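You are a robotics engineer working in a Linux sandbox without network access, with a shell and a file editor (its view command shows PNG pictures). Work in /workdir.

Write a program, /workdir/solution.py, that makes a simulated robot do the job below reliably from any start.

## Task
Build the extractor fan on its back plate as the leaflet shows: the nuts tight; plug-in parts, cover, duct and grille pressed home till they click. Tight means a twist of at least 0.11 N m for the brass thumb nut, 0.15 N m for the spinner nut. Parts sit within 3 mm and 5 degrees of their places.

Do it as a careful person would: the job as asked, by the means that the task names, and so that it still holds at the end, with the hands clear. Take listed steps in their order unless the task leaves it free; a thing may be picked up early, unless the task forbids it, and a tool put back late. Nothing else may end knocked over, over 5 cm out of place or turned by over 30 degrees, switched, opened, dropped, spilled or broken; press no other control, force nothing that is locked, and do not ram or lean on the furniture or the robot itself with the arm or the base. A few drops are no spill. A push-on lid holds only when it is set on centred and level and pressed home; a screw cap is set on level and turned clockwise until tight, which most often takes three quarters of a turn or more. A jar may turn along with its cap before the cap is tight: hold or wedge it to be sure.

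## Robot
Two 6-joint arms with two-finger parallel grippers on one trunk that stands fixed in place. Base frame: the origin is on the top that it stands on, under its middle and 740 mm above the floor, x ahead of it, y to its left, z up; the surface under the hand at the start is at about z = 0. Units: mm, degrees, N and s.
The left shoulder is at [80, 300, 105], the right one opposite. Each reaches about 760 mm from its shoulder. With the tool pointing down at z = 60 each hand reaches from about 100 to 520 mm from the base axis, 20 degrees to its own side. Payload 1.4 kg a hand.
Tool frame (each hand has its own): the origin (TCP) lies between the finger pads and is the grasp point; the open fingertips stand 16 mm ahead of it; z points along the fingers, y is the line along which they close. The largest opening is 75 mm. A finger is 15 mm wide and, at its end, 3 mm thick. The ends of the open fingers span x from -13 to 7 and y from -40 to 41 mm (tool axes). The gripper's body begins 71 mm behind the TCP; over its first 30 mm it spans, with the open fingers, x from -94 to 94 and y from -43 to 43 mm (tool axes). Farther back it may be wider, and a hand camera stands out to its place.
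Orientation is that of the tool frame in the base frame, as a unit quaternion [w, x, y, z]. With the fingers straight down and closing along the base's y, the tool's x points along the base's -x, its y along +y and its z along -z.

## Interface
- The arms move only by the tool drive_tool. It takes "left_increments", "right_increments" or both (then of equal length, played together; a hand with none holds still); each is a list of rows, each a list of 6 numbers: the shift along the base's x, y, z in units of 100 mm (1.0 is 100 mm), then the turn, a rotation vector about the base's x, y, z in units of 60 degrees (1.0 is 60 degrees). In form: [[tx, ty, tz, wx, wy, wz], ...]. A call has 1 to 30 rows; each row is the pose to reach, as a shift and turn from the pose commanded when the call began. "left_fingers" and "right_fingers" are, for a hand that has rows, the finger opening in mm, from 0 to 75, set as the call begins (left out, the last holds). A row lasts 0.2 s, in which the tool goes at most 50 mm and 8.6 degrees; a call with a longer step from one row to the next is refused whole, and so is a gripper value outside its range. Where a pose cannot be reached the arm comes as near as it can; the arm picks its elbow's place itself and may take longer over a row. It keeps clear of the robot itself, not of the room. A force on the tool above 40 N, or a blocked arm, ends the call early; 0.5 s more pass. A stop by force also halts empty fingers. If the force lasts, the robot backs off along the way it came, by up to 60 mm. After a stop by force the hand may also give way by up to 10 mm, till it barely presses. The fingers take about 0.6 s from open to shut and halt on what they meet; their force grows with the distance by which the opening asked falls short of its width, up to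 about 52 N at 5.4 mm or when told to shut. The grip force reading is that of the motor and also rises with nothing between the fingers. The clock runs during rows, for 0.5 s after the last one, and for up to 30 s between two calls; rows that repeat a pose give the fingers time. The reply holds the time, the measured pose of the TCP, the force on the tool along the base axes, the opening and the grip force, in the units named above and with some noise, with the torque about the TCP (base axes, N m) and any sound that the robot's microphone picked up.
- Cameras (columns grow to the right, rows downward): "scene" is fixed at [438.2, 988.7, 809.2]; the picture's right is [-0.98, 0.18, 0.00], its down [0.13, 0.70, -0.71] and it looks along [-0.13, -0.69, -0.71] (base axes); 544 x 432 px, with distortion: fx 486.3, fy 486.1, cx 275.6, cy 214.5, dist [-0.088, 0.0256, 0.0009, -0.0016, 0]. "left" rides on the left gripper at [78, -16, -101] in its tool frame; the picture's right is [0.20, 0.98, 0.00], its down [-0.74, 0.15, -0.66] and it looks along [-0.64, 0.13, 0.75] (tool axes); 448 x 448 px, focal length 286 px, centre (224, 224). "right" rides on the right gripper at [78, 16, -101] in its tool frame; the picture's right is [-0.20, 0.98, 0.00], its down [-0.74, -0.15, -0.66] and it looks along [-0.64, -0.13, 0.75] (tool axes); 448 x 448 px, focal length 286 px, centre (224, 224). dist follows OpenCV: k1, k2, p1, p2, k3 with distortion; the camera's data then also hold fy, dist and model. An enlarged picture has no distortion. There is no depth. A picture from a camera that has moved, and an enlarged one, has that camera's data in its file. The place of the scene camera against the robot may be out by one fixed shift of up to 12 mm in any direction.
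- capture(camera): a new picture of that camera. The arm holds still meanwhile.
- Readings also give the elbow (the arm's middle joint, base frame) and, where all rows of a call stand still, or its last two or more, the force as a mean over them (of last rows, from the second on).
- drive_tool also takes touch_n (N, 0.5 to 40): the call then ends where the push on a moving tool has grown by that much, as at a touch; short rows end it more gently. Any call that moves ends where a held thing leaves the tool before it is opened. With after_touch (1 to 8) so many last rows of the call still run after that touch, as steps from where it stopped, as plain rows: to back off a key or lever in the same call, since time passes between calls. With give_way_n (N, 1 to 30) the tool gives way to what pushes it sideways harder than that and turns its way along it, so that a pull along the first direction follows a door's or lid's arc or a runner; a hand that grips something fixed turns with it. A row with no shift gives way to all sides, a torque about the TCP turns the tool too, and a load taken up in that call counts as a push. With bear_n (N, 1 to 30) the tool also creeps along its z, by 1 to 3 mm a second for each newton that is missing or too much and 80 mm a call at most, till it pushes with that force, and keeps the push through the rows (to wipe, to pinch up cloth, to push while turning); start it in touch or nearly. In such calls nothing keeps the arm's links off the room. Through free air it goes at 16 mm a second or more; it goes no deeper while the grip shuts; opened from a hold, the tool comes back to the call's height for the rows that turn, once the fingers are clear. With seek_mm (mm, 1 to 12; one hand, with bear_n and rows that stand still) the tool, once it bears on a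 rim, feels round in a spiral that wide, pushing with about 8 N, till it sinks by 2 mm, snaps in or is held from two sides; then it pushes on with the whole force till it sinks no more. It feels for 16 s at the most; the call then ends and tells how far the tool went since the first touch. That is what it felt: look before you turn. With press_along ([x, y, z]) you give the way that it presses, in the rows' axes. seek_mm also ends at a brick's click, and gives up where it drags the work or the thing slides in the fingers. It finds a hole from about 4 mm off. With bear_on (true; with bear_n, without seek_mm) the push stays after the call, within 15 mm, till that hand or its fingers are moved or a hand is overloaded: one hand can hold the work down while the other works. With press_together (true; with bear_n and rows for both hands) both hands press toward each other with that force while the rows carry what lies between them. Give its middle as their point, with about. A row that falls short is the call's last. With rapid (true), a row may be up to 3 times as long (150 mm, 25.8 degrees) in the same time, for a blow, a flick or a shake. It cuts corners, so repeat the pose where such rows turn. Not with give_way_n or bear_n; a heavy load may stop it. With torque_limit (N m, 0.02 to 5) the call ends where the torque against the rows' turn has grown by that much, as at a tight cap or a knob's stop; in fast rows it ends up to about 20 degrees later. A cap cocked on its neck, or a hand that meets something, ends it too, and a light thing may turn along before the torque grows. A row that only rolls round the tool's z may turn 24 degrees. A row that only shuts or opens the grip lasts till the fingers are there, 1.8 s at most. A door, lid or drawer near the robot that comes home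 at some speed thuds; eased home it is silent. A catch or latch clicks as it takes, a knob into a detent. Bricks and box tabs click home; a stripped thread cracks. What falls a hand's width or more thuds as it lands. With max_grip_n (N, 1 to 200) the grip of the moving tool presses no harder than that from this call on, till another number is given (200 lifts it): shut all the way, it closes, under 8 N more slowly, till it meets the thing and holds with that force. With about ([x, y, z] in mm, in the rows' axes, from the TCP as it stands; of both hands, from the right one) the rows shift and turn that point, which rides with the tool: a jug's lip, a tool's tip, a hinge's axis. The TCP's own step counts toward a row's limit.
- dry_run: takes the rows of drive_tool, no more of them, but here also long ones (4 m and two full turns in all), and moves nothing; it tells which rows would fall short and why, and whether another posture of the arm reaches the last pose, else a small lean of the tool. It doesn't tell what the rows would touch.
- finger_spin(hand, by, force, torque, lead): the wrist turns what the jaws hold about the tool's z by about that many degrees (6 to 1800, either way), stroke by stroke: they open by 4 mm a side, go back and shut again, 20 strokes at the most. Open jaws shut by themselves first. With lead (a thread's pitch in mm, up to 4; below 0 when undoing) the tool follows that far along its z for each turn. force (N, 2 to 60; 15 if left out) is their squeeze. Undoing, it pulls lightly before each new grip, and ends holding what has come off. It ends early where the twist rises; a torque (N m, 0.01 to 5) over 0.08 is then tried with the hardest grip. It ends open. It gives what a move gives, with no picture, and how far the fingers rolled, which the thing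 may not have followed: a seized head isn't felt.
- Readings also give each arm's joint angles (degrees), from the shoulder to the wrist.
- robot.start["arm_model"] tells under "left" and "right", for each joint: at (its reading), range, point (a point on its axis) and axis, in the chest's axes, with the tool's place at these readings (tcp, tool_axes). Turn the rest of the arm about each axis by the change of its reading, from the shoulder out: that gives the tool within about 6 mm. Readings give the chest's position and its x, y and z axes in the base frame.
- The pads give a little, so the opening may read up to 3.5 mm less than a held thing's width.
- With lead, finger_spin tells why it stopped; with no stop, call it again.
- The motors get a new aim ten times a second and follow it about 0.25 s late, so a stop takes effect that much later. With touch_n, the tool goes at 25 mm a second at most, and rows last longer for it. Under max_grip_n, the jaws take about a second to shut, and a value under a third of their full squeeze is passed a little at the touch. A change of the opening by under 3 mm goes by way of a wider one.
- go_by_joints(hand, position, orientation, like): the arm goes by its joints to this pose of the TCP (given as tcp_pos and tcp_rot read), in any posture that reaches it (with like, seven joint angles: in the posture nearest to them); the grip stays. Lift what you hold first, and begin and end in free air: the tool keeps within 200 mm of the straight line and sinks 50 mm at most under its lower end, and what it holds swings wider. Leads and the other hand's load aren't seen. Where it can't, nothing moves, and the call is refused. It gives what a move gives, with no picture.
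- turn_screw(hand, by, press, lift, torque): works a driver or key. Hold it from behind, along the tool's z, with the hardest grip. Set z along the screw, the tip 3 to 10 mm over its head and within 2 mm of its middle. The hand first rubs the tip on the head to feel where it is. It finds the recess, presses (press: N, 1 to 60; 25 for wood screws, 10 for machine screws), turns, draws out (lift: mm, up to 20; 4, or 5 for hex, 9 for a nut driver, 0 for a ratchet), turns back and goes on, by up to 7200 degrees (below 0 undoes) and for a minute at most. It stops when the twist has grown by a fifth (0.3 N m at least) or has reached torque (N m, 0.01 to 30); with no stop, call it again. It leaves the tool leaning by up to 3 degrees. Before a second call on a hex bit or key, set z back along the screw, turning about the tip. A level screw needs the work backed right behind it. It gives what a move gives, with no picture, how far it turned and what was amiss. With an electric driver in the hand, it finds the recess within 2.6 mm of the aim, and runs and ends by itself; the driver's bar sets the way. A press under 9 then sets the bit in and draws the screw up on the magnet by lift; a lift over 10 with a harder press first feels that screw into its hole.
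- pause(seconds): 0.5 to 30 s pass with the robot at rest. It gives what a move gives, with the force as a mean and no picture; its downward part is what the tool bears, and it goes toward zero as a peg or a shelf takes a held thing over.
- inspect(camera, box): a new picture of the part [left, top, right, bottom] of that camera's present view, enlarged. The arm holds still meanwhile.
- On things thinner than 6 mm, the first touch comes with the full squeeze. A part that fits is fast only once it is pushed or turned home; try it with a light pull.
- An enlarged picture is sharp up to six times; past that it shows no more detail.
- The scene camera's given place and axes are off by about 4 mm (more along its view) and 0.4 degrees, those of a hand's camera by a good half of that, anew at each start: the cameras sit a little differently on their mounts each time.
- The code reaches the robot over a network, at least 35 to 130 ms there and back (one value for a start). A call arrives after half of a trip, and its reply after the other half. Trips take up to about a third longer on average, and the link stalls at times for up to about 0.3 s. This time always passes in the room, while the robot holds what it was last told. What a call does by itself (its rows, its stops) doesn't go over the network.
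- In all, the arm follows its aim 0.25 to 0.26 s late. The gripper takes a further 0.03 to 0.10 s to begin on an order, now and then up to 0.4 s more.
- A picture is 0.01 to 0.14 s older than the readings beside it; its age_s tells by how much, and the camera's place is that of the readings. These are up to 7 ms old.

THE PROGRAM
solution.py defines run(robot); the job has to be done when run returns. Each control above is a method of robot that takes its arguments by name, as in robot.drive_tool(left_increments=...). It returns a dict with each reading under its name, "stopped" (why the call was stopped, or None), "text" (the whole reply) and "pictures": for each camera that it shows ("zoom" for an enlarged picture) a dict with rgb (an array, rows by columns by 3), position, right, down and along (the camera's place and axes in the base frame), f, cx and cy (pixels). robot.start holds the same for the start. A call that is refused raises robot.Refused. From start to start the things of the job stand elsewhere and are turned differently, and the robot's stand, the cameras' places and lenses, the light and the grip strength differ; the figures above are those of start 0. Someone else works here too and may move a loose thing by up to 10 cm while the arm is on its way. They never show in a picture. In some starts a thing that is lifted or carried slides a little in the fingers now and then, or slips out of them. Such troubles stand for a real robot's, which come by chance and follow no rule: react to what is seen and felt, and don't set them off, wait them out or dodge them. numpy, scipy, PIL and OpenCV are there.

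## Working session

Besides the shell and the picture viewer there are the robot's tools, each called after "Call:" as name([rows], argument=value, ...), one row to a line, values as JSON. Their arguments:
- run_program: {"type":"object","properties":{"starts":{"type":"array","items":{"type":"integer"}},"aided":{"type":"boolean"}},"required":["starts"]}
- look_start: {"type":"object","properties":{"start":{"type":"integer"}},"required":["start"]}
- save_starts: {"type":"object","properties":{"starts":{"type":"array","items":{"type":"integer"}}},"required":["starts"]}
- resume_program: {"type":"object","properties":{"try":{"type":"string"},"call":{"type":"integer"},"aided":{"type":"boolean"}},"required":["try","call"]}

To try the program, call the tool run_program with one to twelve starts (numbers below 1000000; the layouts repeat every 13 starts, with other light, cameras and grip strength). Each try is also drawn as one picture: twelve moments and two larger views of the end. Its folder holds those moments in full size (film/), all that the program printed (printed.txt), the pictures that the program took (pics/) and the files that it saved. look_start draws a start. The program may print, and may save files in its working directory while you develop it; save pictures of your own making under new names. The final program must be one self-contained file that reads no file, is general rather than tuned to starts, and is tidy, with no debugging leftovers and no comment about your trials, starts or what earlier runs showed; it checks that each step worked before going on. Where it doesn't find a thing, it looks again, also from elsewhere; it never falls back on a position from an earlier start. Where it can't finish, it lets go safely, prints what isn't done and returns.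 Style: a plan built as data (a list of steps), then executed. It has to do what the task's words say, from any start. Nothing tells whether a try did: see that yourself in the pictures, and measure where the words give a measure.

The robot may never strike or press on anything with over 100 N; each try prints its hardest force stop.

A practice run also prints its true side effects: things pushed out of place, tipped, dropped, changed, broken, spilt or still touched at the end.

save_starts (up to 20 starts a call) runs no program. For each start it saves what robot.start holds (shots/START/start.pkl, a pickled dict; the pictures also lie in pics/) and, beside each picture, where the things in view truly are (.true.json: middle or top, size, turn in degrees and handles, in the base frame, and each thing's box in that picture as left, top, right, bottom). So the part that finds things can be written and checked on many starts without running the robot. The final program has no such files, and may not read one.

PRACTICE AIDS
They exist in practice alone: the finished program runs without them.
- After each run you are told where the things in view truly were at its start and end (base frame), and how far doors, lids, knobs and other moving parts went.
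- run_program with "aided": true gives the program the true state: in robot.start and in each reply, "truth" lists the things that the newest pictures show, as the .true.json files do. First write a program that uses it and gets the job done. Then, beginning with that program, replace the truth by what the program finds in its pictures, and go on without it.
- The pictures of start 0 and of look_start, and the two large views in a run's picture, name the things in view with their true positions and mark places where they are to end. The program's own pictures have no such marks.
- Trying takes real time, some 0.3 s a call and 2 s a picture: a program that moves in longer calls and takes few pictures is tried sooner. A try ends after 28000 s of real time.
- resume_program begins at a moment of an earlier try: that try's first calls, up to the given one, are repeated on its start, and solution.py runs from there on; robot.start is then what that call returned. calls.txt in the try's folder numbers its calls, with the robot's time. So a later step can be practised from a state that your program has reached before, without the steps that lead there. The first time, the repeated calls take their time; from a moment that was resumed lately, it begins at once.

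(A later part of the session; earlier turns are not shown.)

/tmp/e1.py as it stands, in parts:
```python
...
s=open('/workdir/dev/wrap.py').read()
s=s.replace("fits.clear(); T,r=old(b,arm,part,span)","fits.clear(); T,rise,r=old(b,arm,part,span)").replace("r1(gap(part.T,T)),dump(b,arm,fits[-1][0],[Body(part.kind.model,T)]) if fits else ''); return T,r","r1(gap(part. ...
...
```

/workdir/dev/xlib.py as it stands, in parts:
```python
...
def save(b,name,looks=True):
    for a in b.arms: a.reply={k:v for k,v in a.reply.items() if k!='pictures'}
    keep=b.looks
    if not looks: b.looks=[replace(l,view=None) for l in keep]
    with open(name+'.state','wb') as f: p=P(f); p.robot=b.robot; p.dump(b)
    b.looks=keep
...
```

View /tmp/d.png

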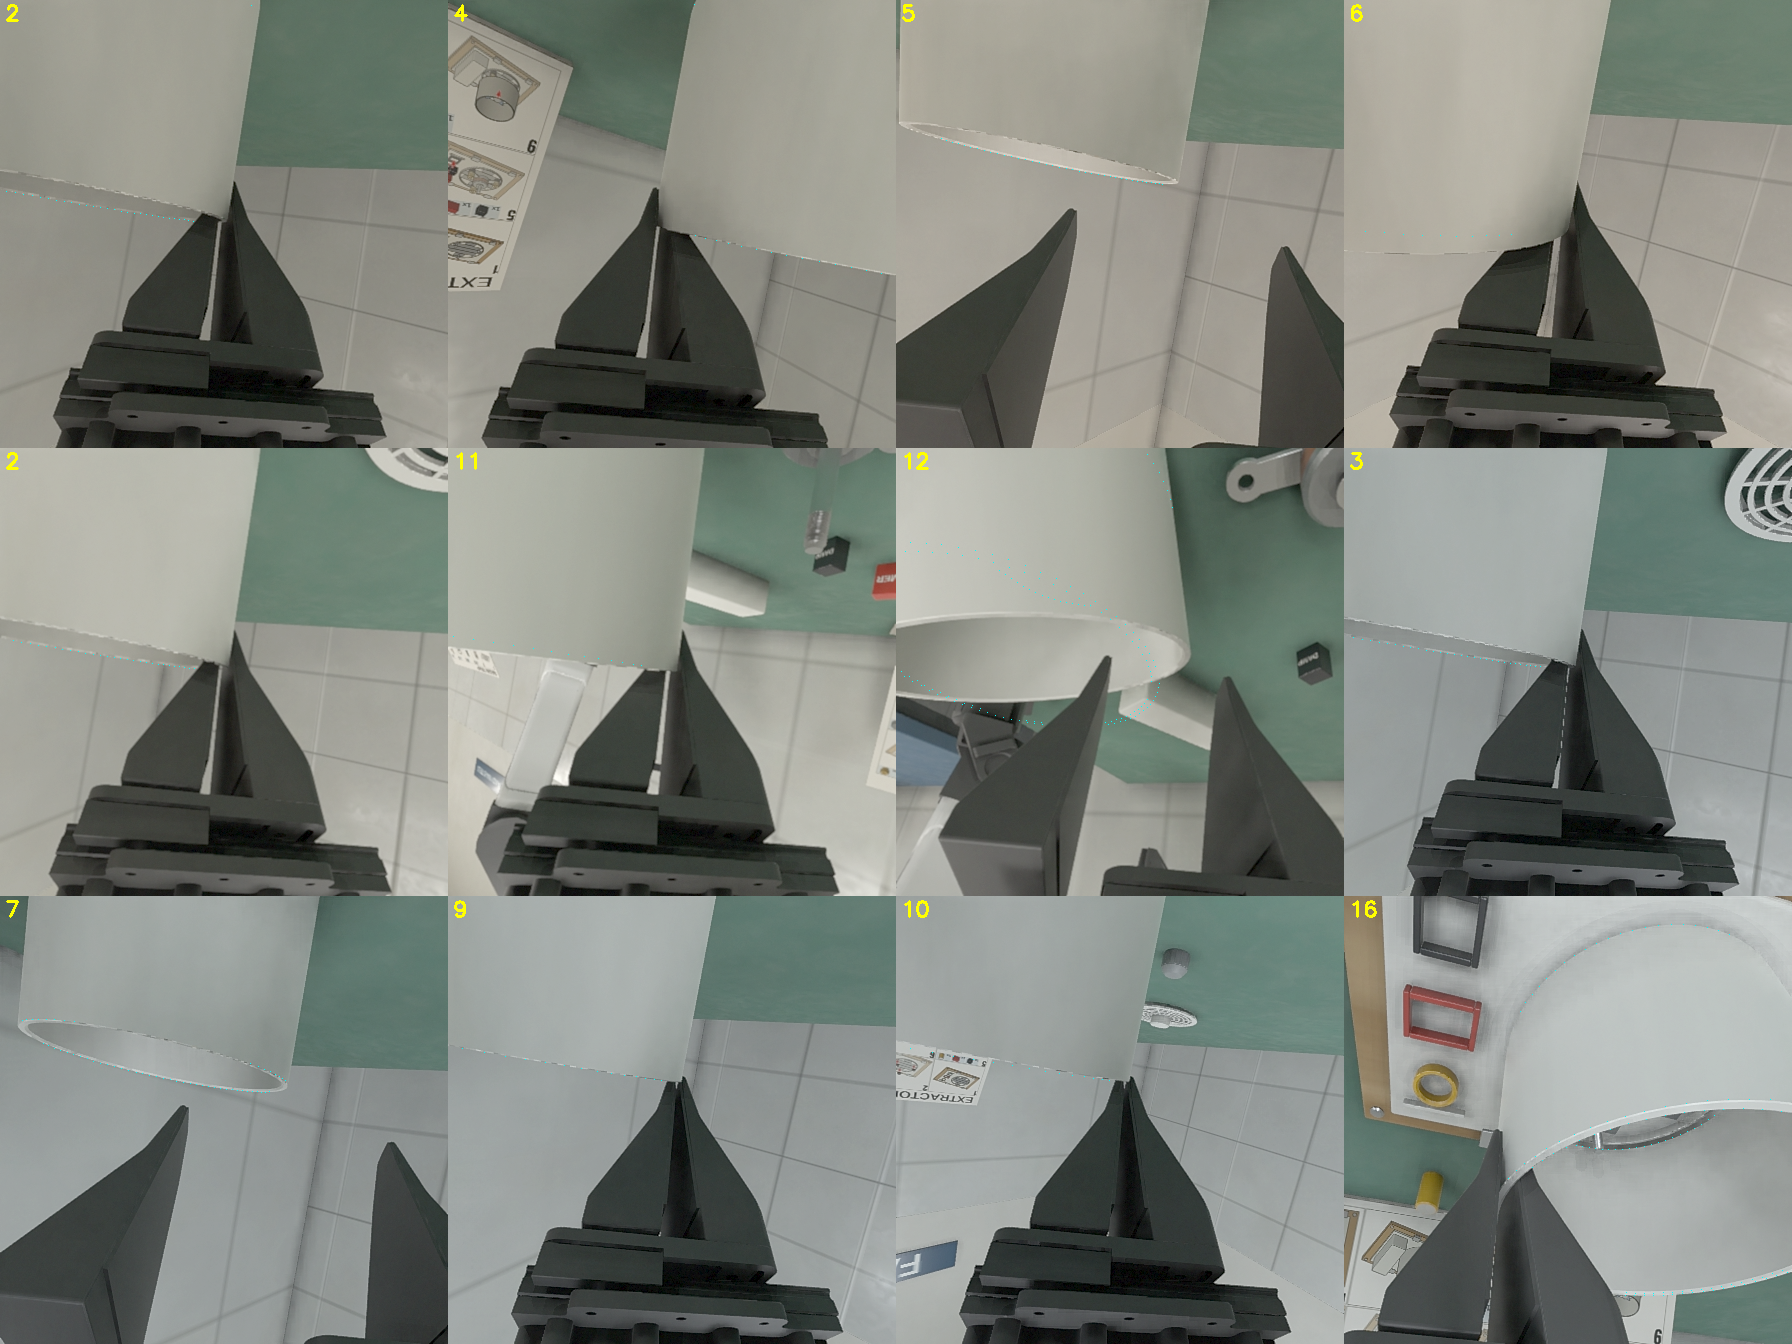

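```bash
cd /workdir; cat src/b_solids.py; sed -n 1,175p src/d_vision.py; grep -n '"duct"' -A2 src/c_models.py
```

```text
# ---------------------------------------------------------------------------------------------- solids

def tone(rgb):
    """Colours on a log scale, where light, exposure and colour cast drop out of differences."""
    return np.log(np.asarray(rgb, np.float32) + 8.0)


class Solid:
    """A piece of a model: `edges` holds points on its edges, their directions and the two faces' normals."""

    def __init__(self, colour, side, bevel, edges, corners, traced):
        self.tones = np.array([tone(colour), tone(np.multiply(colour, 0.72) if side is None else side)])
        self.bevel, self.edges, self.corners, self.traced = bevel, edges, corners, traced

    def outline(self, eye):
        return self.edges


class Hull(Solid):
    """The convex hull of some points."""

    def __init__(self, points, colour, side=None, bevel=0.0, step=2.5, traced=True):
        points = np.asarray(points, float)
        hull = ConvexHull(points)
        _, first = np.unique(hull.equations.round(6) + 0.0, axis=0, return_index=True)
        self.planes = hull.equations[first]
        found = {}
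        for i, triangle in enumerate(hull.simplices):
            for k, j in enumerate(hull.neighbors[i]):
                normals = hull.equations[[i, j], :3]
                if normals[0] @ normals[1] < 0.999:
                    found[tuple(sorted(np.delete(triangle, k)))] = normals
        rows = []
        for (i, j), normals in sorted(found.items()):
            a, b = points[i], points[j]
            n = int((norm(b - a) - 2 * bevel) / step + 0.37)
            rows += [[a + (b - a) * (k + 1) / (n + 1), unit(b - a), *normals] for k in range(n)]
        super().__init__(colour, side, bevel, np.array(rows).reshape(-1, 4, 3), points, traced)

    def hit(self, eye, rays):
        """How far along each ray the solid begins, and the upward part of its normal there."""
        slope = rays @ self.planes[:, :3].T
        t = -(self.planes[:, :3] @ eye + self.planes[:, 3]) / np.where(abs(slope) < 1e-9, 1e-9, slope)
        entries = np.where(slope <= -1e-9, t, -np.inf)
        face = entries.argmax(1)
        near, far = entries.max(1), np.where(slope > -1e-9, t, np.inf).min(1)
        return np.where((near < far) & (near > 0), near, np.inf), self.planes[face, :3]

    def distance(self, points):
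        return (points @ self.planes[:, :3].T + self.planes[:, 3]).max(-1)


class Round(Solid):
    """An upright cylinder or cone, with a bore if given."""

    def __init__(self, radius, z0, z1, colour, side=None, at=(0, 0), top_radius=None, bore=0.0, bevel=0.0,
                 step=1.5, traced=True):
        self.at, self.z0, self.z1, self.bore, self.step = np.array([*at, 0.0]), z0, z1, bore, step
        self.radius = radius
        self.flare = 0.0 if top_radius is None else (top_radius - radius) / (z1 - z0)
        out = heading(np.linspace(0, 360, int(np.clip(6.3 * radius / step, 16, 90)), endpoint=False))
        wall = unit(out - self.flare * Z)
        rims = [(self.radius_at(z0), z0, -Z, wall), (self.radius_at(z1), z1, Z, wall)]
        if bore:
            rims += [(bore, z0, -Z, -out), (bore, z1, Z, -out)]
        edges = np.concatenate([np.stack([self.at + r * out + z * Z, np.cross(Z, out), 0 * out + face, other], 1)
                                for r, z, face, other in rims])
        super().__init__(colour, side, bevel, edges, edges[::2, 0], traced)

    def radius_at(self, z):
        return self.radius + self.flare * (z - self.z0)

    def outline(self, eye):
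        """The rims, and the two lines along which the wall turns away from the eye."""
        to_eye = eye - self.at
        share = self.radius_at(eye[2]) / max(norm(to_eye[:2]), 1e-6)
        count = int((self.z1 - self.z0 - 2 * self.bevel) / self.step)
        if abs(share) >= 1 or count < 1:
            return self.edges
        z = np.linspace(self.z0, self.z1, count + 2)[1:-1, None]
        rows = [self.edges]
        for sign in (-1, 1):
            out = heading(np.degrees(np.arctan2(to_eye[1], to_eye[0]) + sign * np.arccos(share)))
            wall, along = unit(out - self.flare * Z), unit(Z + self.flare * out)
            lean = 0.02 * np.cross(wall, along)
            rows.append(np.stack(np.broadcast_arrays(self.at + self.radius_at(z) * out + z * Z, along,
                                                     wall + lean, wall - lean), 1))
        return np.concatenate(rows)

    def hit(self, eye, rays):
        o = eye - self.at
        dz = np.where(abs(rays[:, 2]) < 1e-9, 1e-9, rays[:, 2])
        ends = np.sort(np.array([self.z0 - o[2], self.z1 - o[2]])[:, None] / dz, 0)

        def inside(radius, flare):
            a = rays[:, 0] ** 2 + rays[:, 1] ** 2 - (flare * dz) ** 2
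            a = np.where(abs(a) < 1e-12, 1e-12, a)
            b = rays[:, :2] @ o[:2] - radius * flare * dz
            square = b * b - a * (o[:2] @ o[:2] - radius ** 2)
            root = np.sqrt(np.maximum(square, 0)) / abs(a)
            low, high = -b / a - root, -b / a + root
            widening = flare * dz > 0
            return (np.where(a > 0, np.where(square > 0, low, np.inf), np.where(widening, high, -np.inf)),
                    np.where(a > 0, high, np.where(widening, np.inf, low)))

        low, high = inside(self.radius_at(o[2]), self.flare)
        near, far = np.maximum(low, ends[0]), np.minimum(high, ends[1])
        normal = np.where((ends[0] >= low)[:, None], -np.sign(dz)[:, None] * Z, unit(X - self.flare * Z))
        if self.bore:
            low, high = inside(self.bore, 0.0)
            hollow = (low < near) & (near < high)
            near, normal = np.where(hollow, high, near), np.where(hollow[:, None], X, normal)
        return np.where((near < far) & (near > 0), near, np.inf), normal

    def distance(self, points):
        r, z = norm(points[..., :2] - self.at[:2]), points[..., 2]
        outside = np.maximum((r - self.radius_at(z)) / np.hypot(1, self.flare), self.bore - r if self.bore else -r - 99)
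        return np.maximum(outside, np.maximum(self.z0 - z, z - self.z1))


def block(xs, ys, zs, colour, place=np.eye(4), **options):
    return Hull(carry(place, [(x, y, z) for x in xs for y in ys for z in zs]), colour, **options)


class Model:
    """Some solids. The first few, as many as `fine` tells, are sampled closely; `shine` is as in vivid().

    The solids of the `veil` close the gaps through which an unsure body lets nothing be seen clearly.
    """

    def __init__(self, solids, fine=0, shine=0.6, veil=()):
        self.solids, self.fine, self.shine, self.veil = solids, fine, shine, list(veil)
        self.corners = np.concatenate([s.corners for s in solids])
        self.low, self.high = self.corners.min(0), self.corners.max(0)
        self.middle = (self.low + self.high) / 2
        self.reach = norm(self.corners - self.middle).max()

    def distance(self, points):
        return np.min([s.distance(points) for s in self.solids], 0)

    @cached_property
    def cloud(self):
        """Points all over the surface."""
        spacing = np.clip(self.reach / 7, 3, 10)
        grid = np.stack(np.meshgrid(*[np.linspace(a + 0.01, b - 0.01, int((b - a) / spacing) + 2)
                                      for a, b in zip(self.low, self.high)]), -1).reshape(-1, 3)
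        depth = -self.distance(grid)
        points = np.concatenate([s.corners for s in self.solids] + [s.edges[:, 0] for s in self.solids]
                                + [grid[(depth > 0) & (depth < spacing / 2)]])
        sparse = points[np.unique(np.round(points / spacing * 1.5), axis=0, return_index=True)[1]]
        return np.concatenate([sparse] + [s.edges[::2, 0] for s in self.solids[:self.fine]])


@dataclass(eq=False)
class Body:
    """A model at a pose. An unsure one only hides things: the edges next to it are not used."""
    model: Model
    T: np.ndarray
    unsure: bool = False

    def moved(self, by):
        return Body(self.model, by @ self.T, self.unsure)

    @property
    def middle(self):
        return carry(self.T, self.model.middle)


def cast(bodies, eye, rays):
    """For each ray the distance, the tone and the number of the first solid that it meets (-1: the table)."""
    depth = np.where(rays[:, 2] < -1e-6, -eye[2] / np.minimum(rays[:, 2], -1e-6), 1e5) + 0.5
    tones = np.tile(tone(TABLE), (len(rays), 1))
    which = np.full(len(rays), -1)
    first = 0
    for body in bodies:
        solids, to_middle = body.model.solids + body.unsure * body.model.veil, body.middle - eye
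        near = np.flatnonzero(to_middle @ to_middle - (rays @ to_middle) ** 2 < (body.model.reach + 1) ** 2)
        if len(near):
            R = body.T[:3, :3]
            own_eye, own_rays = (eye - body.T[:3, 3]) @ R, rays[near] @ R
            for k, solid in enumerate(solids):
                t, normal = solid.hit(own_eye, own_rays)
                met = t < depth[near]
                at = near[met]
                depth[at], which[at] = t[met], first + k
                tones[at] = np.nan if body.unsure else solid.tones[(abs(normal[met, 2]) < 0.5).astype(int)]
        first += len(solids)
    return depth, tones, which


# ---------------------------------------------------------------------------------------------- vision

# Hues as the logs of red and of blue over green, less those of the table.
HUES = {"table": (0.0, 0.0), "grey": (0.31, 0.13), "red": (1.2, 0.12), "yellow": (0.5, -0.85), "wood": (0.64, -0.3),
        "blue": (-0.15, 0.58)}
POOR = 0.35  # A model that matches a picture less well than this is not where the thing is.


class View:
    """A picture without distortion."""

    def __init__(self, picture):
        self.rgb = np.ascontiguousarray(picture["rgb"])
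        self.size = np.array(self.rgb.shape[1::-1])
        self.f, self.centre = picture["f"], np.array([picture["cx"], picture["cy"]]) - 0.5
        gain = max(1.0, 50 / max(float(np.percentile(self.rgb[..., 1], 75)), 1.0))
        self.smooth = cv2.GaussianBlur(gain * self.rgb.astype(np.float32), (0, 0), 0.7 * gain ** 0.25)

    def project(self, points):
        """Pixels of points in the camera's frame."""
        return points[..., :2] / np.maximum(points[..., 2:], 1.0) * self.f + self.centre

    def rays(self, pixels):
        flat = (np.asarray(pixels, float) - self.centre) / self.f
        return unit(np.concatenate([flat, np.ones_like(flat[..., :1])], -1))

    def holds(self, pixels, margin=0):
        return ((pixels >= margin) & (pixels <= self.size - 1 - margin)).all(-1)

    def sample(self, pixels, image=None):
        at = pixels.astype(np.float32).reshape(len(pixels), -1, 2)
        image = self.smooth if image is None else image
        values = cv2.remap(image, at[..., 0], at[..., 1], cv2.INTER_LINEAR, borderMode=cv2.BORDER_REPLICATE)
        return values.reshape(pixels.shape[:-1] + image.shape[2:])

    @cached_property
    def hues(self):
        """A mask for each hue, and one for black; the green table shows the colour cast and the light."""
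        tones = tone(self.smooth)
        chroma = tones[..., ::2] - tones[..., 1:2]
        green = (chroma[..., 0] < -0.18) & (chroma[..., 1] < 0.05) & (chroma[..., 1] > -0.5) & (tones[..., 1] > 3.7)
        table = np.median(chroma[green], 0) if green.mean() > 0.02 else tone(TABLE)[::2] - tone(TABLE)[1]
        nearest = np.argmin([norm(chroma - table - hue) for hue in HUES.values()], 0)
        bare = (nearest == 0).astype(np.float32) + 1e-4
        light = cv2.blur(tones[..., 1] * bare, (91, 91)) / cv2.blur(bare, (91, 91))
        black = (tones[..., 1] < light - 0.5) & (nearest < 2)
        return {"black": black} | {name: (nearest == k) & ~black for k, name in enumerate(HUES)}

    def spot(self, camera, pixels, z):
        """Where the rays through some pixels meet the level z."""
        rays = self.rays(pixels) @ camera[:3, :3].T
        return camera[:3, 3] + rays * ((z - camera[2, 3]) / np.minimum(rays[..., 2], -0.01))[..., None]


def patches(mask, least):
    """The pixels of each connected patch of a mask that has at least so many."""
    count, labels, stats, _ = cv2.connectedComponentsWithStats(mask.astype(np.uint8))
    return [np.argwhere(labels == k)[:, ::-1] for k in range(1, count) if stats[k, cv2.CC_STAT_AREA] >= least]


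def vivid(difference, shine):
    """A difference of tones without the share of its brightness that shadows and shine may change."""
    return difference - shine * difference.mean(-1, keepdims=True)


@dataclass
class Edges:
    """Edge points that a view should show: their places, directions across them, and contrasts."""
    view: View
    points: np.ndarray
    across: np.ndarray
    contrast: np.ndarray
    weight: np.ndarray
    shine: float

    def pixels(self, camera):
        to_camera = inverse(camera)
        at = self.view.project(carry(to_camera, self.points))
        return at, unit(self.view.project(carry(to_camera, self.points + 0.1 * self.across)) - at)


def edge_points(body, eye):
    """Points on the outline and the creases of a body seen from eye, and the ways across them."""
    own_eye = carry(inverse(body.T), eye)
    parts = [(k, s.outline(own_eye)) for k, s in enumerate(body.model.solids) if s.traced]
    owner = np.concatenate([np.full(len(e), k) for k, e in parts])
    point, along, one, other = np.concatenate([e for _, e in parts]).transpose(1, 0, 2)
    bevel = np.array([s.bevel for s in body.model.solids])[owner, None]
    sight = unit(point - own_eye)
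    faces = ((one * sight).sum(1) < 0).astype(int) + ((other * sight).sum(1) < 0)
    across = unit(np.cross(along, sight))
    across *= np.where((across * (one + other)).sum(1) < 0, -1, 1)[:, None]
    core = point - bevel * (one + other) / (1 + (one * other).sum(1))[:, None]
    point = core + bevel * np.where((faces == 2)[:, None], unit(one + other), across)
    faces[abs((along * sight).sum(1)) > 0.97] = 0
    return carry(body.T, point), across @ body.T[:3, :3].T, faces, owner, bevel[:, 0]


def expected_edges(view, camera, body, others):
    """The edges of a body that are in plain sight from the camera's pose."""
    eye = camera[:3, 3]
    point, across, faces, owner, bevel = edge_points(body, eye)
    local = carry(inverse(camera), point)
    shown = (faces > 0) & (local[:, 2] > 20) & view.holds(view.project(local), 4)
    point, across, faces, owner, bevel = (a[shown] for a in (point, across, faces, owner, bevel))
    distance = norm(point - eye)
    aside = np.maximum(1.5 * distance / view.f, 0.3) + 0.45 * bevel
    rays = unit(np.concatenate([point + s * aside[:, None] * across for s in (-1, 1)]) - eye)
    depth, tones, which = (a.reshape(2, len(point), *a.shape[1:]) for a in cast([body] + others, eye, rays))
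    contrast = np.nan_to_num(vivid(tones[1] - tones[0], body.model.shine))
    slack = 4 * aside + 1
    plain = ((which[0] == owner) & (depth > distance - slack).all(0) & (norm(contrast) > 0.12)
             & ((faces == 1) | (depth[1] < distance + slack)))
    weight = np.minimum(norm(contrast) / 0.4, 1) * np.where(faces == 2, 1 / (1.5 + 2 * bevel), 1)
    return Edges(view, point[plain], across[plain], unit(contrast[plain]), weight[plain], body.model.shine)


def edge_strength(change, contrast):
    """How much a change of tone looks like the contrast that is expected."""
    along = (change * contrast).sum(-1)
    return np.maximum(along, 0) * (along / np.maximum(norm(change), 1e-6)) ** 2


def trace(edges, camera, span):
    """Looks across each edge point, span pixels each way. Gives the pixels found and their clearness."""
    at, normal = edges.pixels(camera)
    steps = np.arange(-int(span) - 3, int(span) + 4)
    line = at[:, None] + steps[:, None] * normal[:, None]
    sideways = normal[:, None, ::-1] * (1.2, -1.2)
    colours = sum(edges.view.sample(line + k * sideways) for k in (-1, 0, 1)) / 3
    tones = tone(colours)
    strength = edge_strength(vivid(tones[:, 2:] - tones[:, :-2], edges.shine), edges.contrast[:, None])
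    peak = (strength[:, 1:-1] >= strength[:, :-2]) & (strength[:, 1:-1] >= strength[:, 2:])
    merit = peak * np.sqrt(strength[:, 1:-1]) * np.exp(-0.7 * (steps[2:-2] / span) ** 2)
    best, row = merit[:, 1:-1].argmax(1) + 2, np.arange(len(at))
    slope = colours[:, 2:] - colours[:, :-2]
    rise = np.maximum((slope * unit(slope[row, best])[:, None]).sum(-1), 0) ** 2
    around = np.arange(-2, 3)
    rise = rise[row[:, None], best[:, None] + around]
    offset = steps[1:-1][best] + rise @ around / np.maximum(rise.sum(1), 1e-12)
    clear = np.clip((strength[row, best] - 0.02) / 0.06, 0, 1) * (merit[row, best - 1] > 0)
    return at + offset[:, None] * normal, normal, clear


def best_shift(edges, camera, span):
    """The shift of the picture, up to span pixels, at which the edges match best, and how well."""
    at, normal = edges.pixels(camera)
    pick = np.linspace(0, len(at) - 1, min(len(at), 160)).astype(int)
    step = max(1.0, span / 16)
    grid = np.arange(-span, span + 0.1, step)
    shifts = np.stack(np.meshgrid(grid, grid), -1).reshape(-1, 2)
    tones = tone(cv2.GaussianBlur(edges.view.smooth, (0, 0), 0.5 * step))
    spots, reach = at[pick, None] + shifts, (step + 0.5) * normal[pick, None]
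    change = vivid(edges.view.sample(spots + reach, tones) - edges.view.sample(spots - reach, tones), edges.shine)
    strength = np.minimum(edge_strength(change, edges.contrast[pick, None]), 0.2) / 0.2
    merit = edges.weight[pick] @ strength / edges.weight[pick].sum() * (1 - 0.1 * (norm(shifts) / span) ** 2)
    return shifts[merit.argmax()], merit.max()


def slid_across(view, camera, body, others, point, span):
    """The move of a body across the line of sight to a point, by up to span mm, at which its edges match best."""
    edges, distance = expected_edges(view, camera, body, others), norm(point - camera[:3, 3])
    if len(edges.points) < 12:
        return np.eye(4)
    pixel = view.project(carry(inverse(camera), point)) + best_shift(edges, camera, span * view.f / distance)[0]
    return pose(carry(camera, view.rays(pixel) * distance) - point)


@dataclass
class Fit:
    move: np.ndarray
    match: float
    count: int
74:    "duct": Model([Round(62.5, 0, 92, WHITE, bore=59.35, bevel=0.5)]),
75-    "grille": grille_model(),
76-}
```

```bash
cd /workdir; ls runs/058_start10/film; python - <<'E'
import glob,os
from PIL import Image
run='/workdir/runs/058_start10'
F=sorted([f for f in glob.glob(run+'/pics/*.png') if not os.path.basename(f).startswith('000_')],key=lambda f:int(os.path.basename(f).split('_')[0]))
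fs=[F[k-1] for k in (32,34,35,36,46,70)]+sorted(glob.glob(run+'/film/*'))[5:8]
S=Image.new('RGB',(1350,1350))
for k,f in enumerate(fs): S.paste(Image.open(f).convert('RGB').resize((450,450)),(k%3*450,k//3*450))
S.save('/tmp/s.png')
E
grep SURVEY runs/058_start10/log.txt
```

```text
00_0s.png
01_32s.png
02_77s.png
03_101s.png
04_142s.png
05_182s.png
06_254s.png
07_323s.png
08_402s.png
09_499s.png
10_692s.png
11_778s.png
  142 SURVEY 12 looks 11 sightings; plate [459.9 133.4] -134.9 leaflet (array([ 683. , -116.6]), np.float64(-137.5)) capa(306,149|0.63) cove(240,-233|0.91) damp(297,-114|0.86) duct(683,253|0.89) gril(543,368|0.63) grom(389,251|0.86) grom(644,100|0.83) grom(194,208|0.70) impe(461,-74|0.79) moto(201,6|0.57) spin(327,-1|0.90) thum(617,53|0.78) thum(344,273|0.77) thum(513,2|0.74) time(372,-122|0.86)
```

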